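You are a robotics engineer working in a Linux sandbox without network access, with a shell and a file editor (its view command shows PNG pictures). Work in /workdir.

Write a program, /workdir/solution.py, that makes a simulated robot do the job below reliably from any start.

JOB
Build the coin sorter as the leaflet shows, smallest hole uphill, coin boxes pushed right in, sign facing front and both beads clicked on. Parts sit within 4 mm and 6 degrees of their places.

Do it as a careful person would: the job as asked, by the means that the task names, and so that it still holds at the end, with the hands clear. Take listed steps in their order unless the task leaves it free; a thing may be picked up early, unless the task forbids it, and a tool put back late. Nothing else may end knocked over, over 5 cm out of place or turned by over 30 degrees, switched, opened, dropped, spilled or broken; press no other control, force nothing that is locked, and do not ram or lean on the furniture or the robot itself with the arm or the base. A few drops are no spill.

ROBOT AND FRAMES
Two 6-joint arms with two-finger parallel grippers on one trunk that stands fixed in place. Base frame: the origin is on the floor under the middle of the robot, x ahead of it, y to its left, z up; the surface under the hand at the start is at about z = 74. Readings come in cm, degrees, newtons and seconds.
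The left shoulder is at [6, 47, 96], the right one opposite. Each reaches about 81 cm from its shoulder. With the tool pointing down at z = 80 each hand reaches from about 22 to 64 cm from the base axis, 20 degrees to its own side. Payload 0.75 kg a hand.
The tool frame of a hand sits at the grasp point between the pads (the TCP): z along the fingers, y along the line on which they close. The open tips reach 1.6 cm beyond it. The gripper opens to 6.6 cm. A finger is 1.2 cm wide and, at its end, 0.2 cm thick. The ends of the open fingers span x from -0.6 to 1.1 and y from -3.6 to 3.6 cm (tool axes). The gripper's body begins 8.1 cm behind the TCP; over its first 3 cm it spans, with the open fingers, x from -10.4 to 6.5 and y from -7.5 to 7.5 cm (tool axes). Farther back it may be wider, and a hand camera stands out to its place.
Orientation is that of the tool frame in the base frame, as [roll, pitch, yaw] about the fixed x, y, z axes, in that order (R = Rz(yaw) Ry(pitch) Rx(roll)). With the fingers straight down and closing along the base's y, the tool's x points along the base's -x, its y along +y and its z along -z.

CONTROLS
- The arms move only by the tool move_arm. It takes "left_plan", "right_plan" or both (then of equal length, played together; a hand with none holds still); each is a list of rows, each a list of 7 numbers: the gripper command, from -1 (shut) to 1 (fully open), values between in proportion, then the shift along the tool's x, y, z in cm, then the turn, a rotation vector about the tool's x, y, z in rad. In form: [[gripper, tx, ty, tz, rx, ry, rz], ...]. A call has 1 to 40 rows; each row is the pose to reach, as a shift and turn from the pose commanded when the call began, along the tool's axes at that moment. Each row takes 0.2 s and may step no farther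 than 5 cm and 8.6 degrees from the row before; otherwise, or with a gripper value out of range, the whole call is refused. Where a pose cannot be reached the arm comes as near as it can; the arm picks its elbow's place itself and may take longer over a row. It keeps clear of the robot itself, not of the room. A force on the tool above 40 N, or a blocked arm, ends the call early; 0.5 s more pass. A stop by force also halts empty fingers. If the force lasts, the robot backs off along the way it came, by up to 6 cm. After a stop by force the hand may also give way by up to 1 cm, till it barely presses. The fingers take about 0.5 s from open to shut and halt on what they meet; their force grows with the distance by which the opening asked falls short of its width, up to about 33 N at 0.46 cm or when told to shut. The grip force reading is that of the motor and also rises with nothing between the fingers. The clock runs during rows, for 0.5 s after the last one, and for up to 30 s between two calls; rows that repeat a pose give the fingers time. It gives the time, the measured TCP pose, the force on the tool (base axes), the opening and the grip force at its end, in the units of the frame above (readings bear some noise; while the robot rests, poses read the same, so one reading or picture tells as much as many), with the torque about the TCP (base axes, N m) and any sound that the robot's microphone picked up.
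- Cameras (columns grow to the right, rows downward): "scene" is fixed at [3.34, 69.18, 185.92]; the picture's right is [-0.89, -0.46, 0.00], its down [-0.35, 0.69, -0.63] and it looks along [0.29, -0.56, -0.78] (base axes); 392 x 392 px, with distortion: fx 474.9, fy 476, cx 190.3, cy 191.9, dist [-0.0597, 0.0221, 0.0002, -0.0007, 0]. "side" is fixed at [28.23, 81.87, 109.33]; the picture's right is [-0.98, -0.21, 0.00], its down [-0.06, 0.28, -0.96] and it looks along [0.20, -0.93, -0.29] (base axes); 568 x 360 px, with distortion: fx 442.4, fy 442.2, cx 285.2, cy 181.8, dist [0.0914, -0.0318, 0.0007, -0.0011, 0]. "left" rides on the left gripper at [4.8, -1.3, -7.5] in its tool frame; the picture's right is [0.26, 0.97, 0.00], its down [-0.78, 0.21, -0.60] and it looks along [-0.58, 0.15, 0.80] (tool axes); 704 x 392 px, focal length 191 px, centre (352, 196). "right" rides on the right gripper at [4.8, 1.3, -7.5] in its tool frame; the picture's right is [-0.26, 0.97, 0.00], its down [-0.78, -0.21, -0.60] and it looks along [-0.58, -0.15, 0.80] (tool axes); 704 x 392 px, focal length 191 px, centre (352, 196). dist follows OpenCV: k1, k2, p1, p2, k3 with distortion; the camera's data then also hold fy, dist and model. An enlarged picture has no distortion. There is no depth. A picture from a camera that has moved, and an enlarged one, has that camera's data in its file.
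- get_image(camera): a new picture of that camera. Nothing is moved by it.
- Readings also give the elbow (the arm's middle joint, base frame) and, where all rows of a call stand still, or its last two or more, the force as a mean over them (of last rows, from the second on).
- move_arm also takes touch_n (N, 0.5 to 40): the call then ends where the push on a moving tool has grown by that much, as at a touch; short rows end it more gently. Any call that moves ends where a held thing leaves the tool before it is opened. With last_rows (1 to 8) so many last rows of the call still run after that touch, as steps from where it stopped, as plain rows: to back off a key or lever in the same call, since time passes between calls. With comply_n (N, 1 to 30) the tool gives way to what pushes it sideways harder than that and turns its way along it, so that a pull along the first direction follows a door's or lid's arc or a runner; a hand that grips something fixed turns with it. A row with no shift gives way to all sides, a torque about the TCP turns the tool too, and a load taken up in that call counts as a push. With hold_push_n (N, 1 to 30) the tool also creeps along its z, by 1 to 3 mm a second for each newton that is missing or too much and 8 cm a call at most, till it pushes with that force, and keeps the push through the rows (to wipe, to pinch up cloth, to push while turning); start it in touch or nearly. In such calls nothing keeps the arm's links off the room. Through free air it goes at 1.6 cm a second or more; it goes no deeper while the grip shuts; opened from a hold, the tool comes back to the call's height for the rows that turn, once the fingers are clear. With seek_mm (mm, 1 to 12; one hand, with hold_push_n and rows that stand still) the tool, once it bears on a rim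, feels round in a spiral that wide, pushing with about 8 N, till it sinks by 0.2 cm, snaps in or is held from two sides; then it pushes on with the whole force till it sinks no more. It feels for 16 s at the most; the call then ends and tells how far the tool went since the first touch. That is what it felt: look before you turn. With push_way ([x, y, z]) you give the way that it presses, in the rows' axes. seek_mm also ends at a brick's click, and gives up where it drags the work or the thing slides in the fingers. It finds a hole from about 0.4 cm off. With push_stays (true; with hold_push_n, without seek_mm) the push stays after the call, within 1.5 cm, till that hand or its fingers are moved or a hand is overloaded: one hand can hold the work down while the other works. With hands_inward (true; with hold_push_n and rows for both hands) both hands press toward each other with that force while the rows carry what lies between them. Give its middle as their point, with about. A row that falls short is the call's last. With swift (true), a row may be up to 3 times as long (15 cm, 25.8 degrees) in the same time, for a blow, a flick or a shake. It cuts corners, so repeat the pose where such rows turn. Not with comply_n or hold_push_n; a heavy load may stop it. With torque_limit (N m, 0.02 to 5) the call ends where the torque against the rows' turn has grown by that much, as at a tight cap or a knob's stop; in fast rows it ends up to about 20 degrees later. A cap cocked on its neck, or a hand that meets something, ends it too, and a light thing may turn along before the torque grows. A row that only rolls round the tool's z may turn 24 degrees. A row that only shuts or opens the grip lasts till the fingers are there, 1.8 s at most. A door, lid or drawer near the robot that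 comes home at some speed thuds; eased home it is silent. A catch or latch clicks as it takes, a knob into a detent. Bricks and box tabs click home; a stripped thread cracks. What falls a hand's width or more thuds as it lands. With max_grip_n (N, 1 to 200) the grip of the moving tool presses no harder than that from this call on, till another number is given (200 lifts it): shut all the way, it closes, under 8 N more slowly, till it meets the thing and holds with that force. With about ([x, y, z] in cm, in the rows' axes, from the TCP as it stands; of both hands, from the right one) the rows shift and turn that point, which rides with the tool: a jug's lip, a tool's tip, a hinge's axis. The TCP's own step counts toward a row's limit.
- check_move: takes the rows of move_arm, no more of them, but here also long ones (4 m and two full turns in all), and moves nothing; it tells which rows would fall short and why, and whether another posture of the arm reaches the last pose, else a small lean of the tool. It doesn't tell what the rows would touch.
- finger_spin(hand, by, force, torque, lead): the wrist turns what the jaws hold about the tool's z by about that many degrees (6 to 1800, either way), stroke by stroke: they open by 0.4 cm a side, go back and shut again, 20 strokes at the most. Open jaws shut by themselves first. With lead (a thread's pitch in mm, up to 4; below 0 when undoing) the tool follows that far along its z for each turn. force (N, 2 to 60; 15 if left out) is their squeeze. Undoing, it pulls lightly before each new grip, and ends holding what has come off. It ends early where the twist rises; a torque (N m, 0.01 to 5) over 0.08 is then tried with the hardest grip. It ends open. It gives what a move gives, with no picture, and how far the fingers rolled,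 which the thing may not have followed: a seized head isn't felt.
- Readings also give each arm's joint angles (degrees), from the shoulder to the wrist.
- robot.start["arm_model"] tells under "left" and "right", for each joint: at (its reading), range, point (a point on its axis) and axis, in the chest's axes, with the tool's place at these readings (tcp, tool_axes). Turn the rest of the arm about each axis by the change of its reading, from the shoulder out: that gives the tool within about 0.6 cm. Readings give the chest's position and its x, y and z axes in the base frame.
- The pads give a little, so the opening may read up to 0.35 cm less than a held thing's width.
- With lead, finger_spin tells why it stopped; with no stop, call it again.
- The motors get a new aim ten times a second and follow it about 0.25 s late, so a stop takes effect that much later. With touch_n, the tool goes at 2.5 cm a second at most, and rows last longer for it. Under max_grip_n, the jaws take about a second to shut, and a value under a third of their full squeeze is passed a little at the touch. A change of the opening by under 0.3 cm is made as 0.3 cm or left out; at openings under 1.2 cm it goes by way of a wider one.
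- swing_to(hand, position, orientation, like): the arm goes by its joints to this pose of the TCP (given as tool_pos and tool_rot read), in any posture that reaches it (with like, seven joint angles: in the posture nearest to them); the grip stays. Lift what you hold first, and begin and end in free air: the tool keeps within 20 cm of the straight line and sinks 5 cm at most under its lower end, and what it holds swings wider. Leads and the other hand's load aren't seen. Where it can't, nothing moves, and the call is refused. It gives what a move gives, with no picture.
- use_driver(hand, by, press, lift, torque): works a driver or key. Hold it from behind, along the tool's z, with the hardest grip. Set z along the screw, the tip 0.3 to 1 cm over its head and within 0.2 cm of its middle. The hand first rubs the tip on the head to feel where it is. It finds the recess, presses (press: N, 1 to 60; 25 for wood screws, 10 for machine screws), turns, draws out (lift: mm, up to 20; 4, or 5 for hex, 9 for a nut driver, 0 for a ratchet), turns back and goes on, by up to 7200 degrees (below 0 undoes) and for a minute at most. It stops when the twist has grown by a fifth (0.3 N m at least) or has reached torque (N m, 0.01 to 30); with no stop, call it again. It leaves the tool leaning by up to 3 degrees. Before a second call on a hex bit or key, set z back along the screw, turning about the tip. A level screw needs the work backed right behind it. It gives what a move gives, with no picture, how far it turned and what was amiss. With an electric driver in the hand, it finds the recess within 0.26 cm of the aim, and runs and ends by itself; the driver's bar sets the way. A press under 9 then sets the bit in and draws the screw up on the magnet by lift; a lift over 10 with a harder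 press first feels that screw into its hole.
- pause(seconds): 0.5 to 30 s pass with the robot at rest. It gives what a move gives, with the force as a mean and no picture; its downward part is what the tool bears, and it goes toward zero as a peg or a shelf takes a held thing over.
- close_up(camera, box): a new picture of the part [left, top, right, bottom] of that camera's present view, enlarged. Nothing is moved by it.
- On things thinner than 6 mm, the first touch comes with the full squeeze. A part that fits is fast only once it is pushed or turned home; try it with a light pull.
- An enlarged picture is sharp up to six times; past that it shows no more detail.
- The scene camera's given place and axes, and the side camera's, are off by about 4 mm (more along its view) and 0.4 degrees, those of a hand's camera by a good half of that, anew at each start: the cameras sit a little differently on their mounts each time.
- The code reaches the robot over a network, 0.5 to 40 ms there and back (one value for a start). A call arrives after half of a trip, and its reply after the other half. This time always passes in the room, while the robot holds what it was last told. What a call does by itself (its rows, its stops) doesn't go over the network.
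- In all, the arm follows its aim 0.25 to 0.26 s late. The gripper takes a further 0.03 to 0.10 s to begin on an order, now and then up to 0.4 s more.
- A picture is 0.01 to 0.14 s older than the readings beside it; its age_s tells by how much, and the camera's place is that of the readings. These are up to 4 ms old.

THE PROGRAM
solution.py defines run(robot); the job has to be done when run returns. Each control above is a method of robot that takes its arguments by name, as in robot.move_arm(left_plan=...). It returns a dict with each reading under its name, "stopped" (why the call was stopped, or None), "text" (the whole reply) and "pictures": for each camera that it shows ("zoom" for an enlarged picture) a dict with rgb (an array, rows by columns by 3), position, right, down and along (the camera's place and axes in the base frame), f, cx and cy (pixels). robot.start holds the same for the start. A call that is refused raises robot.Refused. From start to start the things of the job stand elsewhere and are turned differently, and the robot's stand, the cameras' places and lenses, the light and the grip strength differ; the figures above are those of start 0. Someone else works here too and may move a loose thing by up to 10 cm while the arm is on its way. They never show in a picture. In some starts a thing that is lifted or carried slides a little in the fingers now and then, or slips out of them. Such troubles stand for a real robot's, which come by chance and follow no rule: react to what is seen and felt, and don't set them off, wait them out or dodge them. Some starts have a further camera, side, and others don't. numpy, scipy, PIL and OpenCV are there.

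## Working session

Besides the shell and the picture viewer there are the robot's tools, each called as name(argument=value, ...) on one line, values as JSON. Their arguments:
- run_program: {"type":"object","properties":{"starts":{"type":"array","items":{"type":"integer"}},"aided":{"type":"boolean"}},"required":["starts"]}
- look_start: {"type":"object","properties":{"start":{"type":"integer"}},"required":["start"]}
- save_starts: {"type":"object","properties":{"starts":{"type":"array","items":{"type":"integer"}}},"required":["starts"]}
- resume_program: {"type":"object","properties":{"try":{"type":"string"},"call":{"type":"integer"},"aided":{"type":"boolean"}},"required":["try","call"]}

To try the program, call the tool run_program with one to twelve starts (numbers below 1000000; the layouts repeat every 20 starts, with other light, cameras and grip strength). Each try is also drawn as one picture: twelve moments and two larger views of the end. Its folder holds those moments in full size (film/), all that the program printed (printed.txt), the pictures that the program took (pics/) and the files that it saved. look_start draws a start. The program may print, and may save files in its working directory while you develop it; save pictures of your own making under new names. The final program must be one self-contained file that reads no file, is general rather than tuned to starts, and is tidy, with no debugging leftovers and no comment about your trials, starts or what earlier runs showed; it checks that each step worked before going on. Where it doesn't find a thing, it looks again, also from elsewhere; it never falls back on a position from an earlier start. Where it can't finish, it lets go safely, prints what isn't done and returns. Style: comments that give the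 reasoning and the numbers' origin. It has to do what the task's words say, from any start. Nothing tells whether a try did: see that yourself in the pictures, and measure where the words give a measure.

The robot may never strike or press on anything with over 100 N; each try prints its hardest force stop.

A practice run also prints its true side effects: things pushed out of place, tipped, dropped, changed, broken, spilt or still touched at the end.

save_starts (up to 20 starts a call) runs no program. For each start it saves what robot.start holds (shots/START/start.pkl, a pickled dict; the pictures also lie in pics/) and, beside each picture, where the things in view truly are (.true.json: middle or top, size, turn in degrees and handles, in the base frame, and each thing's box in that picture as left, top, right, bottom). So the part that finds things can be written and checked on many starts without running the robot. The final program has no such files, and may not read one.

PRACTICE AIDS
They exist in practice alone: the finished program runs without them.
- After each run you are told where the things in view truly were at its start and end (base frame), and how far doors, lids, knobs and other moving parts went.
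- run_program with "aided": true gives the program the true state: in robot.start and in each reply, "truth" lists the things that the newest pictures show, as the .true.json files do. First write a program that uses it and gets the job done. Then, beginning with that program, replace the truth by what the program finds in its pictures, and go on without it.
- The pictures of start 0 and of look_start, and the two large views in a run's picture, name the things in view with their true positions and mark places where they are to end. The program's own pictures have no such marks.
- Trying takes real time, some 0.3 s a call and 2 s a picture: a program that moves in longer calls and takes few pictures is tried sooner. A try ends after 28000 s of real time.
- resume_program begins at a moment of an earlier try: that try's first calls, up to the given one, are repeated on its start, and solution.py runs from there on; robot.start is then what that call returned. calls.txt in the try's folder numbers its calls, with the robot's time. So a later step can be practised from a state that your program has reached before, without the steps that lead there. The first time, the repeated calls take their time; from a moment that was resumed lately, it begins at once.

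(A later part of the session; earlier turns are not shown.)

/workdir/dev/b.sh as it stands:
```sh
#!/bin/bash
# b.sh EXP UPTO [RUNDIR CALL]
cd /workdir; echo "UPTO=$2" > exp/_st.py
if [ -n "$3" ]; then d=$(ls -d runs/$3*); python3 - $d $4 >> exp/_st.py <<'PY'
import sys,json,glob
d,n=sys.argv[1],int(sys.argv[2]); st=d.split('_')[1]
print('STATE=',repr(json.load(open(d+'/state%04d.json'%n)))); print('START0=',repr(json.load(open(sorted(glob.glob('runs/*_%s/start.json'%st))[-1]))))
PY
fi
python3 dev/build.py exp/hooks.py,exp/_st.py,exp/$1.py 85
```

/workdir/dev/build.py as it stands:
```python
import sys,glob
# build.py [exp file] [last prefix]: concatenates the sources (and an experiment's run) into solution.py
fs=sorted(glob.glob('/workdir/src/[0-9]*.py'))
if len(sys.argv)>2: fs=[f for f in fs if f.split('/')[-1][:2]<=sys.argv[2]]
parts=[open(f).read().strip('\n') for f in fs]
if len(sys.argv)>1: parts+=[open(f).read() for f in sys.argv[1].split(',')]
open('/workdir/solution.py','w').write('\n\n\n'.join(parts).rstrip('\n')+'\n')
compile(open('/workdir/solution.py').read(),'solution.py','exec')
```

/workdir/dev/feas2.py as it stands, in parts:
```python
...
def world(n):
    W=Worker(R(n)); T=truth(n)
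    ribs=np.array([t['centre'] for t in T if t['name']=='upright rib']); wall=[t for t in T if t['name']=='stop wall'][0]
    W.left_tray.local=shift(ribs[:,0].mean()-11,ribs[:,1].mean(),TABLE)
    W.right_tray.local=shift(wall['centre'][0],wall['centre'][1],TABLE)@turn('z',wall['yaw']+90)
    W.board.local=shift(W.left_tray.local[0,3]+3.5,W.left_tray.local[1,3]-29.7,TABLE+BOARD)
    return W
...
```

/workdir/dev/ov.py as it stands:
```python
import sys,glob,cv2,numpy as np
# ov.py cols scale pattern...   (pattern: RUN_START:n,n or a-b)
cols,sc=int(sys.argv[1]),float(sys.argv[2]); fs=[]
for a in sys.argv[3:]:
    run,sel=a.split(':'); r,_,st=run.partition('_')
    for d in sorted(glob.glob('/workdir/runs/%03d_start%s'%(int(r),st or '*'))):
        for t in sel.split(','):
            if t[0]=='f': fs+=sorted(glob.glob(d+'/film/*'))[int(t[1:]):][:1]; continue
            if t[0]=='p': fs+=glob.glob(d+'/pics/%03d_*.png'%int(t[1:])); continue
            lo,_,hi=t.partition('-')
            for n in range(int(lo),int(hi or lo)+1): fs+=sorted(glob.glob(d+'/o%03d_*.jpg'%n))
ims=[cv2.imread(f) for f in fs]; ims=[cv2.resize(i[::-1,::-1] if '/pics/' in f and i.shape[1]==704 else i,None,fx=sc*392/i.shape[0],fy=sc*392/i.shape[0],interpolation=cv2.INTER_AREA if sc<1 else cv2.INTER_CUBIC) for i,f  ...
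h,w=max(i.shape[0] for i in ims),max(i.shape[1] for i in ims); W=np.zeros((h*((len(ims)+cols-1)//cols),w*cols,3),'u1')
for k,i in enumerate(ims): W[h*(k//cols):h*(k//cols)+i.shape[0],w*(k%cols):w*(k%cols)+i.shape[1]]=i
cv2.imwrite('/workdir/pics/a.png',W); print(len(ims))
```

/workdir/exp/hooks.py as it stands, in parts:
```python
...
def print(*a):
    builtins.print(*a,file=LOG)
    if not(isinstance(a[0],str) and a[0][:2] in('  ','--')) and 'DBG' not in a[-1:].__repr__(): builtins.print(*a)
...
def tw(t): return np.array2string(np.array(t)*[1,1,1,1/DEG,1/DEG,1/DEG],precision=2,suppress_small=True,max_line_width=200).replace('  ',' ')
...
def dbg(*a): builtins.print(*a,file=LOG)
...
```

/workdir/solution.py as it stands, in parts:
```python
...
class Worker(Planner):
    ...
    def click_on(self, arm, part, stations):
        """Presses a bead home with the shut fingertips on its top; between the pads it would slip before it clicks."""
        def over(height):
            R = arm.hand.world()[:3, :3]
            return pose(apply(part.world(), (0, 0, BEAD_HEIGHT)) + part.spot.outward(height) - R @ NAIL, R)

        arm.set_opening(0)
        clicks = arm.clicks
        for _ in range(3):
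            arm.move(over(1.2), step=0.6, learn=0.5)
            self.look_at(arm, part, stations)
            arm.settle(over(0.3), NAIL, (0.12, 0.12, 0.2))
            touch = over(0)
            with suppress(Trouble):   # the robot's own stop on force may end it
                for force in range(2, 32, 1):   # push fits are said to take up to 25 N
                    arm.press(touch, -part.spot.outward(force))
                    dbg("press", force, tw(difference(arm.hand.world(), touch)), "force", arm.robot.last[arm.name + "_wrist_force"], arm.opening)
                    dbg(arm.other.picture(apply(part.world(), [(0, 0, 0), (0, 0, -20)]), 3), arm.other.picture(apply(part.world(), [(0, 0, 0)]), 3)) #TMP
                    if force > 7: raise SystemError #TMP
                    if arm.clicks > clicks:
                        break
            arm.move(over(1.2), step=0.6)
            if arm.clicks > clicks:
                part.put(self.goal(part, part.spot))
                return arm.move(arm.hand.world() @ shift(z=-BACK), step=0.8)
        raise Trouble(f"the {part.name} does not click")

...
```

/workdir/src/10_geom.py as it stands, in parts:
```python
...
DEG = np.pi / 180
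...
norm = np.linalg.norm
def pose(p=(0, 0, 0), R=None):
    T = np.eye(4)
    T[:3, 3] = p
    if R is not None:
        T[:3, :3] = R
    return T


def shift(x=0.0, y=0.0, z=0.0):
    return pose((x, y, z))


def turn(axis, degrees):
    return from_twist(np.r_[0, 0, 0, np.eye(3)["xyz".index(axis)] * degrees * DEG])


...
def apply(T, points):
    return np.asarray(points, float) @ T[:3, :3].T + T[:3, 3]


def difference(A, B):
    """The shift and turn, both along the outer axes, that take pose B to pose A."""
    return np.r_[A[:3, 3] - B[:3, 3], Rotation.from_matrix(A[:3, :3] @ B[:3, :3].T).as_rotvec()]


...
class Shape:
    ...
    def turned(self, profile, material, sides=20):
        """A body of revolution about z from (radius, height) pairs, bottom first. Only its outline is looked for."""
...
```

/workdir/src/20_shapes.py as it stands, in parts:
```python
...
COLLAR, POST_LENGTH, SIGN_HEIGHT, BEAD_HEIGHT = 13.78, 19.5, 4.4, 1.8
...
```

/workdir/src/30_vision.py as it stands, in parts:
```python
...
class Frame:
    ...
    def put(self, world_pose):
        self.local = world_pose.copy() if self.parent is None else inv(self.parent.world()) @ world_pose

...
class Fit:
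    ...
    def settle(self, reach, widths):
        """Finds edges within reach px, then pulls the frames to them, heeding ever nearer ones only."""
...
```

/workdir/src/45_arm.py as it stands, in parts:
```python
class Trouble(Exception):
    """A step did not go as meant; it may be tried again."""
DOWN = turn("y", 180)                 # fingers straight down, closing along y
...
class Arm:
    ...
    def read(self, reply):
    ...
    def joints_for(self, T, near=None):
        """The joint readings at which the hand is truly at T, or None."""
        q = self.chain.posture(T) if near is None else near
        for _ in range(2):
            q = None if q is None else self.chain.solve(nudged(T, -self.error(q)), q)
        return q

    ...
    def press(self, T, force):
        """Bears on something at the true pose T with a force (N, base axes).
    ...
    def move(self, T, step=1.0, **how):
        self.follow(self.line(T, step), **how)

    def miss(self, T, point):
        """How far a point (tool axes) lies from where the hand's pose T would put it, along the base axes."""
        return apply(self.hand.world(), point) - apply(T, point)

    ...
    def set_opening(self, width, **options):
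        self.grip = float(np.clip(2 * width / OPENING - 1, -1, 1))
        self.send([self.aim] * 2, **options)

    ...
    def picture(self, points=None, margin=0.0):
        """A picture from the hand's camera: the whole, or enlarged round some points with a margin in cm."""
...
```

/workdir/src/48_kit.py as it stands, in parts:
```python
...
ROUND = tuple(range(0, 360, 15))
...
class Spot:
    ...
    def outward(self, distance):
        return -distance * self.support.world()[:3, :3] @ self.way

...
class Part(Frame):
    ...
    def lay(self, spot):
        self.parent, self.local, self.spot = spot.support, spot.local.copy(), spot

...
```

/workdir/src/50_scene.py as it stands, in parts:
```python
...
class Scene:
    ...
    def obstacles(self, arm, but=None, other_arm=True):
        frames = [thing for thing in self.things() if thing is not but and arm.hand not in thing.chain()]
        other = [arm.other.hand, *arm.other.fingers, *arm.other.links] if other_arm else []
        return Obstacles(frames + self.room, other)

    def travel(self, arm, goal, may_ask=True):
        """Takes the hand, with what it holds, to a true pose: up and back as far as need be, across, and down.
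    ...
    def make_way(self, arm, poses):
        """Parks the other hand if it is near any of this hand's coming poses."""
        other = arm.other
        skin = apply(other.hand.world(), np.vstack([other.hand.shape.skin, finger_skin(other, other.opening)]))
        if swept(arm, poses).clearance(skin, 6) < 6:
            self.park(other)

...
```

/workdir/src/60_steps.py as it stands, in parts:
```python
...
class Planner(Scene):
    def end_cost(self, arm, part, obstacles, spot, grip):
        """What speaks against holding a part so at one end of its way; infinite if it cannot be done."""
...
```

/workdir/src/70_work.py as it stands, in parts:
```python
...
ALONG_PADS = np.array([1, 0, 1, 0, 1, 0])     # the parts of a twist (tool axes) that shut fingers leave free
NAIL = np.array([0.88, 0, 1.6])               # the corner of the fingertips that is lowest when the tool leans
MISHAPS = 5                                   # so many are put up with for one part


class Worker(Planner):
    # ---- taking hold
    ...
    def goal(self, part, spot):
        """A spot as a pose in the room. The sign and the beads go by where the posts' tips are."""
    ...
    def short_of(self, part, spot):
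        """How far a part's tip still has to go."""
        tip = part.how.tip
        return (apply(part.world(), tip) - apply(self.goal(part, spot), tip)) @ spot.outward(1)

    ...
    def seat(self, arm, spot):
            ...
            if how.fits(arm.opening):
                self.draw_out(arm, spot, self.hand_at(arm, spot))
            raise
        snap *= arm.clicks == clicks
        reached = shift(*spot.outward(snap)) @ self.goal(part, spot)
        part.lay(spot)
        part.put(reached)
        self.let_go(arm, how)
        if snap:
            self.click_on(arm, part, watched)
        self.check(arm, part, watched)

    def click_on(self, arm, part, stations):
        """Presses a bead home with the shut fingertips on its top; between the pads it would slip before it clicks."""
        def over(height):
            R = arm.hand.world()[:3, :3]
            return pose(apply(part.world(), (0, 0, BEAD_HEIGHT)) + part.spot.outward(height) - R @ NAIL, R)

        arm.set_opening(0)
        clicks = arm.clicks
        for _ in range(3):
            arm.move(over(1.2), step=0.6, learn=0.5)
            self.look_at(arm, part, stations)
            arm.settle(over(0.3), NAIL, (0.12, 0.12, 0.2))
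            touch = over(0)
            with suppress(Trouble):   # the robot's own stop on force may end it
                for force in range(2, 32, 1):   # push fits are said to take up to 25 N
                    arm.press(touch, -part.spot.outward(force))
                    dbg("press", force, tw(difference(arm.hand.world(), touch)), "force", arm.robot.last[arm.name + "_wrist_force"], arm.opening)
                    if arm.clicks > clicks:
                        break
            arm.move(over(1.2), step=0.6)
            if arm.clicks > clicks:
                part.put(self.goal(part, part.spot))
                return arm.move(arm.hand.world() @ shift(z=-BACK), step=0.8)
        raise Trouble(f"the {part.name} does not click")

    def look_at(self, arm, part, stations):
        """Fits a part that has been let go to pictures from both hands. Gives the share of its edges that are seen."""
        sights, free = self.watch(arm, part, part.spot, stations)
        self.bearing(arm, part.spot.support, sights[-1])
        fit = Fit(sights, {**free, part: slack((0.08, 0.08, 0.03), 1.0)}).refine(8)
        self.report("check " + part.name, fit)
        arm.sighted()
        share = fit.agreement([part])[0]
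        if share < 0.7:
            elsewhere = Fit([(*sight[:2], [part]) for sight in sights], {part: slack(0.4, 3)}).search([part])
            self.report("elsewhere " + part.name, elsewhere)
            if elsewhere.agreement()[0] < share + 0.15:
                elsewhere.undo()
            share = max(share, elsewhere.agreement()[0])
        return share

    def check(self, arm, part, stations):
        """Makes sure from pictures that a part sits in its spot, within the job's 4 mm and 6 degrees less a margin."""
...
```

```bash
cd /workdir && cat > dev/t14.py <<'E'
import sys; sys.argv=sys.argv[:1]; __name__='x'; exec(open('/workdir/dev/feas2.py').read())
def top(lean): return shift(z=BEAD_HEIGHT)@turn('y',-lean)@DOWN@shift(-1.26,0,.4)
for n in (0,3,9,14):
  for x in (46,48,50):
    W=world(n); W.board.local[0,3]=x
    for p in W.parts: p.lay(p.home)
    for p in W.parts[-2:]:
        for arm in W.arms:
            ob=W.obstacles(arm,p,False); out=[]
            for t in range(-90,91,15):
                c=W.end_cost(arm,p,ob,p.home.turned(t),top(79))
                if c<np.inf:
                    q=arm.joints_for(p.home.turned(t).world()@top(79)); out.append('%d:%.1f(%.0f,%.0f)'%(t,c,q[3]/DEG,q[4]/DEG))
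            print(n,W.board.local[:2,3],p.name,arm.name,' '.join(out))
E
python3 dev/t14.py
```

```text
0 [46. -6.] right bead left 
0 [46. -6.] right bead right -45:12.8(-77,97) -30:0.2(-82,81) -15:0.0(-92,66) 0:0.1(-107,52) 15:0.1(-131,41) 30:0.2(-165,33) 45:0.0(155,35) 60:0.0(124,43) 75:0.0(103,56) 90:0.0(89,70)
0 [46. -6.] left bead left -90:0.3(90,59) -75:1.4(106,43) 0:2.7(-92,57) 15:4.5(-82,74)
0 [46. -6.] left bead right 15:4.8(-102,42) 30:0.5(-128,28)
0 [48. -6.] right bead left 
0 [48. -6.] right bead right -30:0.5(-82,79) -15:0.0(-92,64) 0:0.1(-108,50) 15:0.1(-132,38) 45:0.1(152,33) 60:0.0(121,43) 75:0.0(101,56) 90:0.0(88,70)
0 [48. -6.] left bead left -90:1.5(88,60) -75:1.4(102,44) 0:3.2(-91,55)
0 [48. -6.] left bead right 15:4.9(-101,40) 30:0.8(-128,25)
0 [50. -6.] right bead left 
0 [50. -6.] right bead right -30:1.3(-82,78) -15:0.0(-92,63) 0:0.1(-108,48) 15:0.1(-132,36) 45:0.2(148,32) 60:0.0(117,42) 75:0.0(98,56) 90:0.0(86,71)
0 [50. -6.] left bead left -90:3.6(85,61) -75:1.5(98,44) 0:4.1(-90,53)
0 [50. -6.] left bead right 15:5.4(-99,38) 30:1.0(-126,23)
3 [46. -6.] right bead left 
3 [46. -6.] right bead right -45:12.9(-77,97) -30:0.2(-82,81) -15:0.0(-92,66) 0:0.1(-107,52) 15:0.1(-131,41) 30:0.2(-165,33) 45:0.0(155,35) 60:0.0(124,43) 75:0.0(103,56) 90:0.0(89,70)
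3 [46. -6.] left bead left -90:0.3(90,59) -75:1.4(106,43) 0:2.7(-92,57) 15:4.5(-82,74)
3 [46. -6.] left bead right 15:4.8(-102,42) 30:0.5(-128,28)
3 [48. -6.] right bead left 
3 [48. -6.] right bead right -30:0.5(-82,79) -15:0.0(-92,64) 0:0.1(-108,50) 15:0.1(-132,38) 45:0.1(152,33) 60:0.0(121,43) 75:0.0(101,56) 90:0.0(88,70)
3 [48. -6.] left bead left -90:1.5(88,60) -75:1.4(102,44) 0:3.2(-91,55)
3 [48. -6.] left bead right 15:4.9(-101,40) 30:0.8(-128,25)
3 [50. -6.] right bead left 
3 [50. -6.] right bead right -30:1.3(-82,78) -15:0.0(-92,63) 0:0.1(-108,48) 15:0.1(-132,36) 45:0.2(148,32) 60:0.0(117,42) 75:0.0(98,56) 90:0.0(86,71)
3 [50. -6.] left bead left -90:3.6(85,61) -75:1.5(98,44) 0:4.1(-90,53)
3 [50. -6.] left bead right 15:5.4(-99,38) 30:1.0(-126,23)
9 [ 46.  -15.8] right bead left 
9 [ 46.  -15.8] right bead right -45:2.6(-79,87) -30:0.2(-88,73) -15:0.0(-102,60) 0:0.1(-123,49) 15:0.1(-152,40) 45:0.0(138,43) 60:0.0(113,54) 75:0.0(96,66) 90:0.0(84,79)
9 [ 46.  -15.8] left bead left -75:3.2(97,33)
9 [ 46.  -15.8] left bead right 15:4.8(-121,41) 30:0.4(-153,31) 45:3.0(164,30)
9 [ 48.  -15.8] right bead left 
9 [ 48.  -15.8] right bead right -45:2.6(-80,86) -30:0.2(-89,72) -15:0.0(-103,59) 0:0.1(-123,47) 15:0.1(-153,38) 45:0.0(135,43) 60:0.0(111,53) 75:0.0(94,66) 90:0.0(83,80)
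9 [ 48.  -15.8] left bead left -75:5.1(90,34)
9 [ 48.  -15.8] left bead right 15:4.8(-121,39) 30:0.6(-155,29) 45:3.1(160,28)
9 [ 50.  -15.8] right bead left 
9 [ 50.  -15.8] right bead right -45:2.6(-80,85) -30:0.2(-89,71) -15:0.0(-103,57) 0:0.1(-124,45) 15:0.1(-155,36) 45:0.0(133,41) 60:0.0(109,53) 75:0.0(93,66) 90:1.3(82,80)
9 [ 50.  -15.8] left bead left 
9 [ 50.  -15.8] left bead right 15:4.8(-121,36) 30:0.8(-157,27) 45:3.3(156,27)
14 [46. -6.] right bead left 
14 [46. -6.] right bead right -45:12.8(-77,97) -30:0.2(-82,81) -15:0.0(-92,66) 0:0.1(-107,52) 15:0.1(-131,41) 30:0.2(-165,33) 45:0.0(155,35) 60:0.0(124,43) 75:0.0(103,56) 90:0.0(89,70)
14 [46. -6.] left bead left -90:0.3(90,59) -75:1.4(106,43) 0:2.7(-92,57) 15:4.5(-82,74)
14 [46. -6.] left bead right 15:4.8(-102,42) 30:0.5(-128,28)
14 [48. -6.] right bead left 
14 [48. -6.] right bead right -30:0.5(-82,79) -15:0.0(-92,64) 0:0.1(-108,50) 15:0.1(-132,38) 45:0.1(152,33) 60:0.0(121,43) 75:0.0(101,56) 90:0.0(88,70)
14 [48. -6.] left bead left -90:1.5(88,60) -75:1.4(102,43) 0:3.2(-91,55)
14 [48. -6.] left bead right 15:4.9(-101,40) 30:0.8(-128,25)
14 [50. -6.] right bead left 
14 [50. -6.] right bead right -30:1.2(-82,78) -15:0.0(-92,63) 0:0.1(-108,48) 15:0.1(-132,36) 45:0.2(148,32) 60:0.0(117,42) 75:0.0(98,56) 90:0.8(86,71)
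14 [50. -6.] left bead left -90:4.4(85,61) -75:1.5(98,44) 0:4.1(-90,53)
14 [50. -6.] left bead right 15:5.4(-99,38) 30:1.0(-126,23)
```

```bash
cd /workdir && python3 - <<'E'
p='src/70_work.py'; s=open(p).read()
old=s[s.index('    def click_on('):s.index('    def look_at(')]
new='''    def click_on(self, part):
        """Presses a bead home with shut fingers laid level on its top.

        Between the pads it slips before it clicks, and from under a fingertip it escapes, since the post has play.
        """
        spot = part.spot
        obstacles = self.obstacles(self.right, but=part, other_arm=False)
        cost, arm, side = min(((self.end_cost(arm, part, obstacles, spot.turned(t), ON_TOP), arm, spot.turned(t))
                               for arm in self.arms for t in ROUND), key=lambda option: option[0])
        if cost == np.inf:
            raise Trouble(f"no arm can press on the {part.name}")

        def over(height):
            return pose(part.world()[:3, 3] + spot.outward(height), side.world()[:3, :3]) @ ON_TOP

        poses = [over(3), over(0)]
        dbg("click_on", arm.name, arm.joints_for(poses[1]) / DEG)
        self.make_way(arm, poses)
        arm.set_opening(0)
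        self.travel(arm, poses[0])
        stations = self.stations(arm, part, spot, poses)[:1]
        self.look_at(arm, part, stations)
        for _ in range(3):
            arm.move(over(1), step=0.6, learn=0.5)
            self.look_at(arm, part, stations)
            arm.settle(over(0.3), (0, 0, 0), 0.15)
            touch, clicks = over(0), arm.clicks
            with suppress(Trouble):   # the robot's own stop on force may end it
                for force in range(3, 32, 2):   # push fits are said to take up to 25 N
                    arm.press(touch, -spot.outward(force))
                    dbg("press", force, tw(difference(arm.hand.world(), touch)), "force", arm.robot.last[arm.name + "_wrist_force"], arm.opening)
                    if arm.clicks > clicks or norm(arm.miss(touch, (0, 0, 0))) > 1.5:
                        break
            arm.move(over(1.5), step=0.6)
            if arm.clicks > clicks:
                part.put(self.goal(part, spot))
            with suppress(Trouble):
                return self.check(arm, part, stations)
        raise Trouble(f"the {part.name} does not click")

'''
s=s.replace(old,new)
s=s.replace('''        if snap:
            self.click_on(arm, part, watched)
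        self.check(arm, part, watched)
''','''        if snap:
            self.click_on(part)
        else:
            self.check(arm, part, watched)
''')
s=s.replace('''NAIL = np.array([0.88, 0, 1.6])               # the corner of the fingertips that is lowest when the tool leans
''','')
s=s.replace('''MISHAPS = 5                                   # so many are put up with for one part
''','''MISHAPS = 5                                   # so many are put up with for one part
# The fingers taper by 11 degrees, so at this lean their underside is level. It bears on the bead 2 cm from their tips.
ON_TOP = shift(z=BEAD_HEIGHT) @ turn("y", -79) @ DOWN @ shift(-1.26, 0, 0.4)
''')
open(p,'w').write(s)
E
dev/b.sh e5 19 030_start3 1346
```

```text
(no output)
```

resume_program(try="030_start3", call=1346)

```text
start 3: the program ran to its end; ended at 2428 s after 88 calls; force stops 0; side effects: none; picture: runs/033_start3/film.png
truly, at the start (base frame, cm): stop wall middle [48.0, -35.7, 77.7], turned -90.0 degrees; upright rib middle [66.0, 18.7, 81.0], turned -90.0 degrees; upright rib middle [66.0, 33.7, 80.5], turned -90.0 degrees; upright rib middle [66.0, 13.7, 80.1], turned -90.0 degrees; upright rib middle [66.0, 23.7, 79.6], turned -90.0 degrees; upright rib middle [66.0, 28.7, 79.6], turned -90.0 degrees; holed ramp middle [42.5, -35.7, 75.6], turned -90.0 degrees; side rail middle [63.4, -35.7, 80.0], turned -90.0 degrees; side rail middle [58.6, -35.7, 80.0], turned -90.0 degrees; coin slot block middle [43.2, 29.7, 75.6], turned 0.0 degrees; coin box middle [53.7, 20.3, 76.1], turned -90.0 degrees; coin box middle [53.7, 33.9, 76.1], turned -90.0 degrees; coin box middle [53.7, 13.5, 76.1], turned -90.0 degrees; coin box middle [53.7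, 27.1, 76.1], turned -90.0 degrees; sign post middle [68.5, -30.7, 84.1], turned -90.0 degrees; sign post middle [68.5, -40.7, 84.1], turned -90.0 degrees
truly, at the end (base frame, cm): stop wall middle [54.5, -8.6, 77.5], turned -92.0 degrees; upright rib middle [49.7, 1.9, 80.8], turned -91.0 degrees; upright rib middle [49.6, -3.3, 80.3], turned -91.0 degrees; upright rib middle [49.4, -8.5, 79.9], turned -91.0 degrees; upright rib middle [49.3, -13.7, 79.4], turned -91.0 degrees; upright rib middle [49.1, -18.9, 79.4], turned -91.0 degrees; holed ramp middle [49.5, -6.9, 85.2], turned -91.0 degrees; side rail middle [46.6, -7.6, 84.9], turned -92.0 degrees; side rail middle [52.4, -7.7, 84.9], turned -92.0 degrees; coin slot block middle [49.8, 2.1, 90.0], turned 89.0 degrees; coin box middle [49.0, -0.8, 77.4], turned -91.0 degrees; coin box middle [48.9, -5.9, 77.4], turned -91.0 degrees; coin box middle [48.7, -11.2, 77.4], turned -91.0 degrees; coin box middle [48.6, -16.3, 77.4], turned -91.0 degrees; sign post middle [56.1, -16.2, 85.4], turned -80.0 degrees; sign post middle [56.5, -1.2, 85.4], turned -75.0 degrees
The coin sorter is built.
```

```bash
cd /workdir && awk '/^seen/{f=1} f' $(ls -d runs/*_start3 | tail -1)/log.txt | cut -c1-200 | head -70
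```

```text
seen [0.13 0.  0.57 0.66 0.76 0.28]
click_on right [  49.35   39.1    79.97 -130.71   25.48  134.49]
stations [array([-10.99,  20.56,  19.13]), array([-38.34,   2.08,  22.7 ])]
  #530 bearing 0.84/718 left ha[ 0.21 0.17 -0.03 0.46 -0.02 1.02] board[-0.  -0.01 0.  0.  -0.  0.06]
  #531 bearing 0.84/149 right h[ 0.3  0.09 -0.47 2.16 0.57 0.36] board[0.01 0.  0.  0.  0.  0.05]
  #532 check left bead 0.87/1559 right h[-0.  -0.05 -0.02 -1.41 -0.44 -0.04] left be[ 0.03 0.02 -0.  0.19 -0.04 0.02] left bead 0.95/202
  #533 bearing 0.86/464 left ha[-0.02 -0.  -0.1 -0.06 0.13 -0.01] board[ 0.01 -0.02 -0.  -0.  0.  -0.06]
  #534 bearing 0.85/160 right h[ 0.05 -0.04 -0.01 -0.22 0.07 -0.07] board[-0.  0.01 0.  -0.  -0.  -0.03]
  #535 check left bead 0.86/1157 right h[ 0.  -0.  -0.  -0.09 0.09 0.08] left be[-0.  -0.  0.01 0.21 -0.03 0.05] left bead 0.94/188
press 3 [ 0.02 0.03 -0.06 -0.03 0.29 -0.06] force [3.4, 2.3, 9.8] 0.0
press 5 [ 0.05 0.03 -0.08 0.13 -0.13 -0.04] force [0.8, 0.1, 12.8] 0.0
   TEXT 1414 ['heard: snap']
press 7 [ 0.1 -0.06 -0.2 -0.18 -0.13 -0.34] force [-3.8, -5.5, 15.6] 0.0
  #536 bearing 0.80/554 left ha[-0.06 0.03 -0.17 0.13 0.1 -0.1 ] board[-0.01 -0.02 -0.  -0.  -0.  0.01]
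  #537 bearing 0.73/136 right h[ 0.48 0.03 0.18 0.44 0.14 -0.45] board[-0.02 -0.02 0.  0.  -0.  0.11]
  #538 check left bead 0.84/1276 right h[ 0.01 0.05 -0.05 0.02 -0.09 -0.14] left be[-0.03 -0.03 -0.  0.11 -0.48 0.1 ] left bead 0.73/202
left at [-0.03 0.  -0.  -0.38 -0.32 0.1 ] 0.7339221886505581
-- checkpoint 1418 clock 2379 cpu 17
  #539 bearing 0.83/1191 left ha[ 0.27 0.26 -0.43 0.42 0.09 0.63] board[ 0.01 -0.01 -0.  0.  0.  0.05]
  #540 inspect 0.87/1149 left ha[-0.01 -0.  -0.02 0.03 0.04 -0.06] rib 5 0.72/52 rib 4 0.81/59 rib 3 0.87/67 rib 2 0.82/75 rib 1 0.91/96 back rail 0.80/59 front rail 0.95/174 slot block 0.89/61 green 
  #541 bearing 0.85/1156 right h[ 0.25 0.53 -0.48 0.24 0.27 0.95] board[ 0.02 -0.01 -0.  0.  0.  0.07]
  #542 inspect 0.87/1142 right h[ 0.03 0.04 0.01 0.08 -0.07 -0.07] rib 5 0.68/62 rib 4 0.88/60 rib 3 0.84/62 rib 2 0.86/66 rib 1 0.95/56 back rail 0.87/104 front rail 0.96/203 slot block 0.80/24 green
The coin sorter is built.
```

```bash
cd /workdir && python3 dev/ov.py 3 0.9 33_3:535,538,540,542
```

```text
8
```

View /workdir/pics/a.png

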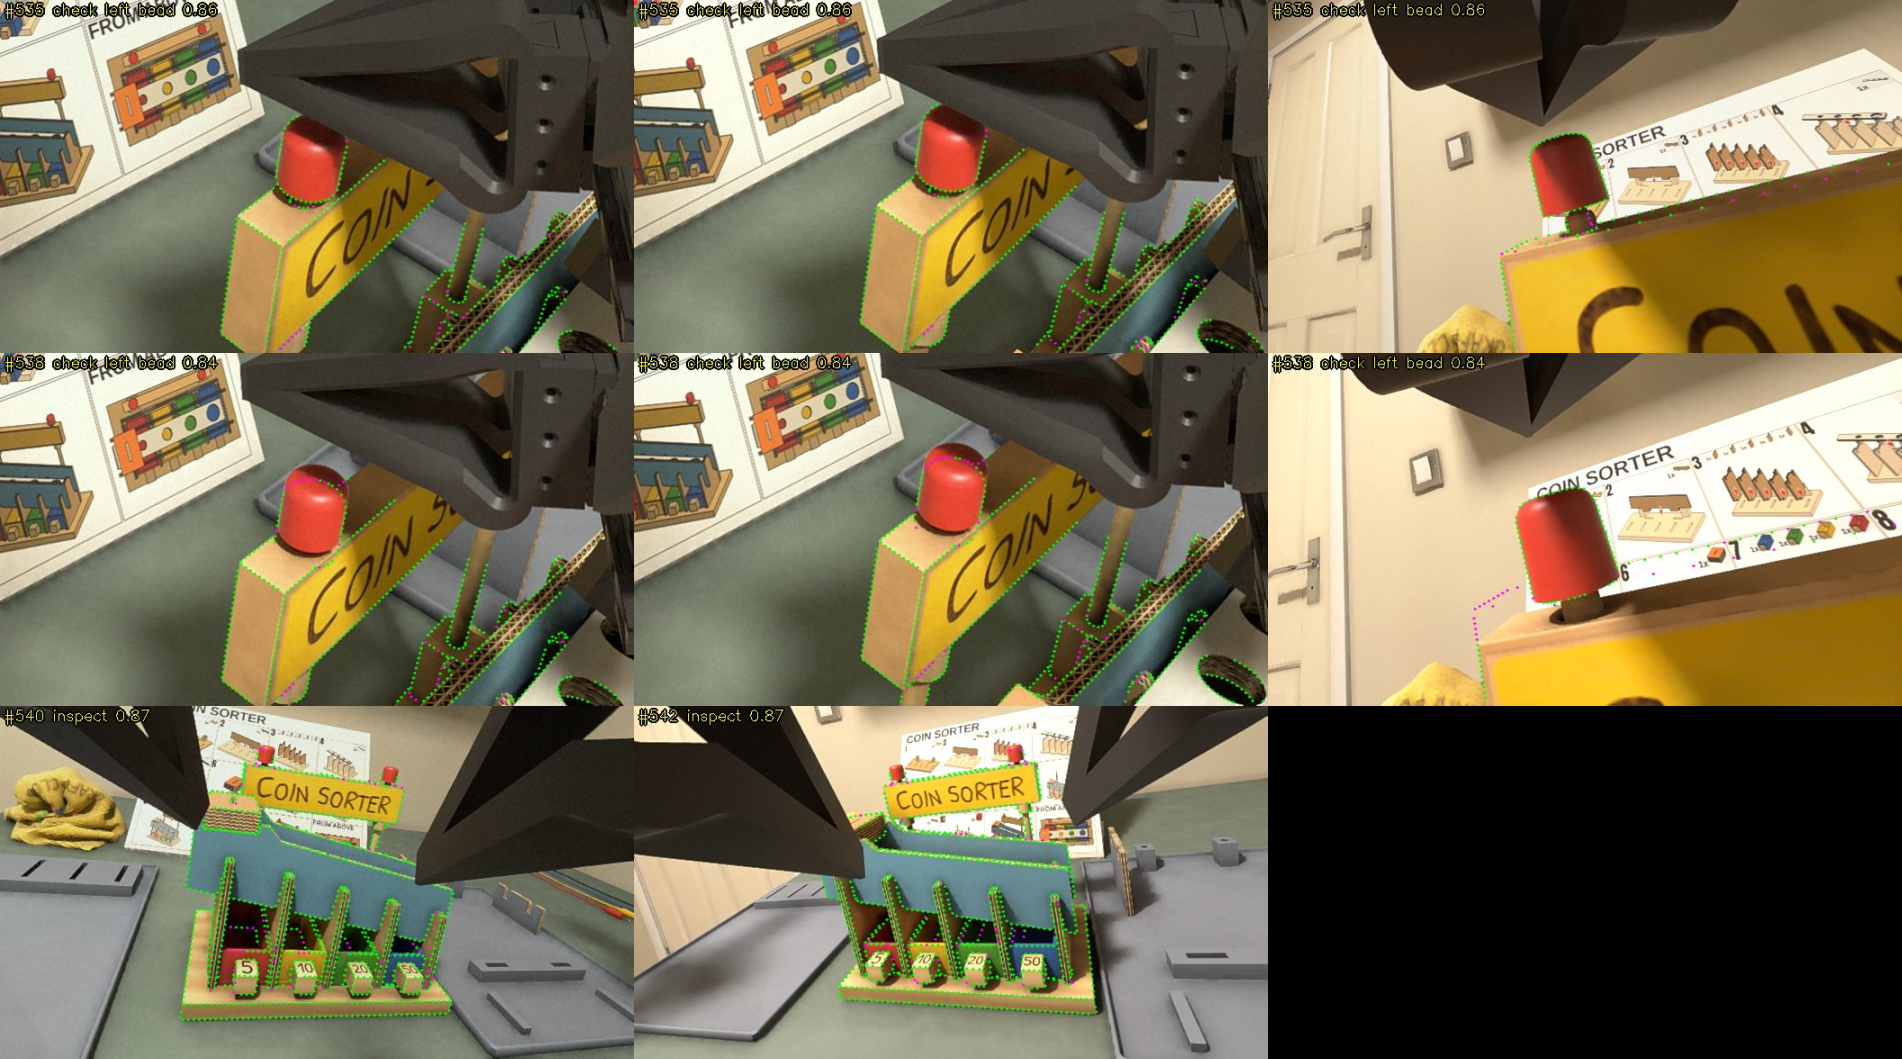

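```bash
cd /workdir && cp src/70_work.py /tmp/70.bak && python3 - <<'E'
p='src/70_work.py'; s=open(p).read()
s=s.replace("if arm.clicks > clicks or norm(arm.miss(touch, (0, 0, 0))) > 1.5:","if force > 22 or norm(arm.miss(touch, (0, 0, 0))) > 1.5:")
s=s.replace("                part.put(self.goal(part, spot))\n            with suppress","                self.look_at(arm, part, stations); dbg('SHORT', self.short_of(part, spot))\n                for k in range(3): arm.other.picture(apply(self.board.world(), [(22, 5 * k - 5, 8)]), 6)\n            with suppress")
s=s.replace("for _ in range(3):\n            arm.move(over(1)","for _ in range(1):\n            arm.move(over(1)").replace('''raise Trouble(f"the {part.name} does not click")''',"raise SystemError")
open(p,'w').write(s)
E
dev/b.sh e5 19 030_start3 1346; cp /tmp/70.bak src/70_work.py; python3 - <<'E'
import cv2,numpy as np,glob
a=cv2.imread('/workdir/runs/031_start3/o533_4.jpg'); b=cv2.imread('/workdir/runs/033_start3/o535_0.jpg'); c=cv2.imread('/workdir/runs/031_start3/o533_2.jpg')
f=lambda im,x,y,w,h:cv2.resize(im[y:y+h,x:x+w],(640,640),interpolation=cv2.INTER_CUBIC)
cv2.imwrite('/workdir/pics/b.png',np.hstack([f(a,105,150,140,140),f(b,0,40,140,140),f(c,500,40,160,160)]))
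E
```

```text
(no output)
```

resume_program(try="030_start3", call=1346)

```text
start 3: the program ran to its end; ended at 2392 s after 85 calls; force stops 1, the hardest at 40 N; side effects: none; picture: runs/034_start3/film.png
truly, at the start (base frame, cm): stop wall middle [48.0, -35.7, 77.7], turned -90.0 degrees; upright rib middle [66.0, 18.7, 81.0], turned -90.0 degrees; upright rib middle [66.0, 33.7, 80.5], turned -90.0 degrees; upright rib middle [66.0, 13.7, 80.1], turned -90.0 degrees; upright rib middle [66.0, 23.7, 79.6], turned -90.0 degrees; upright rib middle [66.0, 28.7, 79.6], turned -90.0 degrees; holed ramp middle [42.5, -35.7, 75.6], turned -90.0 degrees; side rail middle [63.4, -35.7, 80.0], turned -90.0 degrees; side rail middle [58.6, -35.7, 80.0], turned -90.0 degrees; coin slot block middle [43.2, 29.7, 75.6], turned 0.0 degrees; coin box middle [53.7, 20.3, 76.1], turned -90.0 degrees; coin box middle [53.7, 33.9, 76.1], turned -90.0 degrees; coin box middle [53.7, 13.5, 76.1], turned -90.0 degrees; coin box middle [53.7, 27.1, 76.1], turned -90.0 degrees; sign post middle [68.5, -30.7, 84.1], turned -90.0 degrees; sign post middle [68.5, -40.7, 84.1], turned -90.0 degrees
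truly, at the end (base frame, cm): stop wall middle [54.5, -8.6, 77.5], turned -92.0 degrees; upright rib middle [49.7, 1.9, 80.8], turned -92.0 degrees; upright rib middle [49.6, -3.3, 80.3], turned -91.0 degrees; upright rib middle [49.4, -8.5, 79.9], turned -91.0 degrees; upright rib middle [49.3, -13.7, 79.4], turned -91.0 degrees; upright rib middle [49.1, -18.9, 79.4], turned -91.0 degrees; holed ramp middle [49.5, -6.9, 85.2], turned -91.0 degrees; side rail middle [46.6, -7.6, 84.9], turned -92.0 degrees; side rail middle [52.4, -7.7, 84.9], turned -92.0 degrees; coin slot block middle [49.8, 2.1, 90.0], turned 88.0 degrees; coin box middle [49.0, -0.8, 77.4], turned -91.0 degrees; coin box middle [48.9, -5.9, 77.4], turned -91.0 degrees; coin box middle [48.7, -11.2, 77.4], turned -91.0 degrees; coin box middle [48.6, -16.3, 77.4], turned -91.0 degrees; sign post middle [56.1, -16.2, 85.4], turned -79.0 degrees; sign post middle [56.6, -1.2, 85.4], turned -76.0 degrees
TROUBLE crash SystemError
```

```bash
cd /workdir && awk '/^seen/{f=1} f' $(ls -d runs/*_start3 | tail -1)/log.txt | cut -c1-200 | head -40
```

```text
seen [ 0.08 -0.01 0.55 0.17 0.99 -0.1 ]
click_on right [  49.35   39.06   80.06 -131.01   25.38  134.76]
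stations [array([-10.99,  20.56,  19.13]), array([-38.34,   2.08,  22.7 ])]
  #530 bearing 0.82/713 left ha[ 0.24 0.15 0.06 0.5 -0.08 0.89] board[-0.  -0.01 0.  0.  -0.  0.05]
  #531 bearing 0.83/144 right h[ 0.31 0.2 -0.38 4.64 1.6  0.55] board[0.01 0.  0.  0.  0.  0.12]
  #532 check left bead 0.88/1488 right h[ 0.  -0.09 -0.08 -2.29 -0.78 -0.07] left be[ 0.07 0.02 -0.  0.11 -0.16 0.02] left bead 0.94/193
  #533 bearing 0.88/465 left ha[-0.04 -0.01 -0.14 -0.06 0.19 -0.04] board[ 0.01 -0.02 -0.  -0.  -0.  -0.09]
  #534 bearing 0.84/152 right h[ 0.18 -0.1 -0.07 -0.06 0.06 0.01] board[ 0.  0.01 0.  -0.  -0.  0. ]
  #535 check left bead 0.87/1139 right h[ 0.  -0.  -0.  -0.18 0.05 0.04] left be[-0.  0.  0.  0.3  0.02 0.09] left bead 0.96/172
press 3 [ 0.08 -0.02 -0.08 0.27 0.01 0.16] force [0.4, -0.8, 8.2] 0.0
press 5 [ 0.1 -0.04 -0.13 -0.07 -0.33 0.09] force [-1.2, -2.2, 11.1] 0.0
   TEXT 1414 ['heard: snap']
press 7 [ 0.08 0.01 -0.2  0.05 -0.32 -0.03] force [-0.4, -2.0, 16.1] 0.0
press 9 [ 0.09 -0.01 -0.24 -0.17 -0.21 -0.25] force [-2.9, -3.3, 18.7] 0.0
press 11 [ 0.06 0.05 -0.26 -0.05 -0.27 -0.03] force [-3.3, -4.5, 20.3] 0.0
press 13 [ 0.09 0.01 -0.29 -0.19 -0.28 -0.02] force [-1.4, -3.1, 25.0] 0.0
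press 15 [ 0.1  0.02 -0.29 -0.04 -0.27 -0.03] force [-6.4, -7.2, 27.6] 0.0
press 17 [ 0.08 0.12 -0.27 0.12 -0.46 0.31] force [0.9, -0.5, 32.0] 0.0
press 19 [ 0.12 0.05 -0.31 -0.18 -0.42 -0.01] force [-3.1, -4.6, 33.2] 0.0
   TEXT 1421 ['stopped in row 4 (right hand): the force on the tool passed its limit at 40 N (the readings are from after the stop); the commanded pose is now the measured one']
  #536 bearing 0.74/462 left ha[ 0.03 0.03 0.02 0.01 -0.12 -0.1 ] board[-0.01 -0.01 0.  0.  -0.  -0.05]
  #537 bearing doubtful 0.58/162 right h[-0.05 -0.06 -0.32 -0.3  0.39 0.36] board[ 0.07 0.06 -0.  -0.  -0.  -0.1 ]
  #538 bearing 0.65/150 right h[-0.16 -0.02 -0.03 -0.47 0.38 1.82] board[-0.48 0.71 -0.  -0.  -0.  -3.83]
  #539 check left bead 0.54/977 right h[ 0.01 0.06 0.18 0.19 -0.03 -0.59] left be[-0.06 0.1 -0.06 -0.4  0.6  0.21] left bead 0.94/200
SHORT 0.5581758075120223
  #540 bearing doubtful 0.49/409 left ha[-0.03 0.01 -0.12 -0.02 0.05 0.07] board[ 0.04 -0.2 -0.  -0.  0.  0.51]
  #541 bearing 0.71/491 left ha[-0.04 -0.  -0.08 -0.19 0.18 0.11] board[ 0.6 -0.54 -0.  -0.  0.  3.81]
  #542 bearing 0.75/165 right h[-0.23 -0.01 -0.04 -0.05 0.03 -0.06] board[-0.1  0.08 -0.  -0.  0.  -0.47]
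  #543 check left bead 0.87/1244 right h[ 0.01 0.06 0.02 0.05 -0.19 -0.35] left be[-0.05 -0.04 -0.02 -0.27 -0.06 0.06] left bead 0.94/229
left at [-0.  -0.11 0.54 0.24 0.42 0.38] 0.9389366066890514
Traceback (most recent call last):
  File "solution.py", line 2118, in run
    S.assemble()
    ~~~~~~~~~~^^
  File "solution.py", line 2013, in assemble
    self.bring(part)
    ~~~~~~~~~~^^^^^^
  File "solution.py", line 1972, in bring
    self.seat(arm, arm.plan.target)
    ~~~~~~~~~^^^^^^^^^^^^^^^^^^^^^^
```

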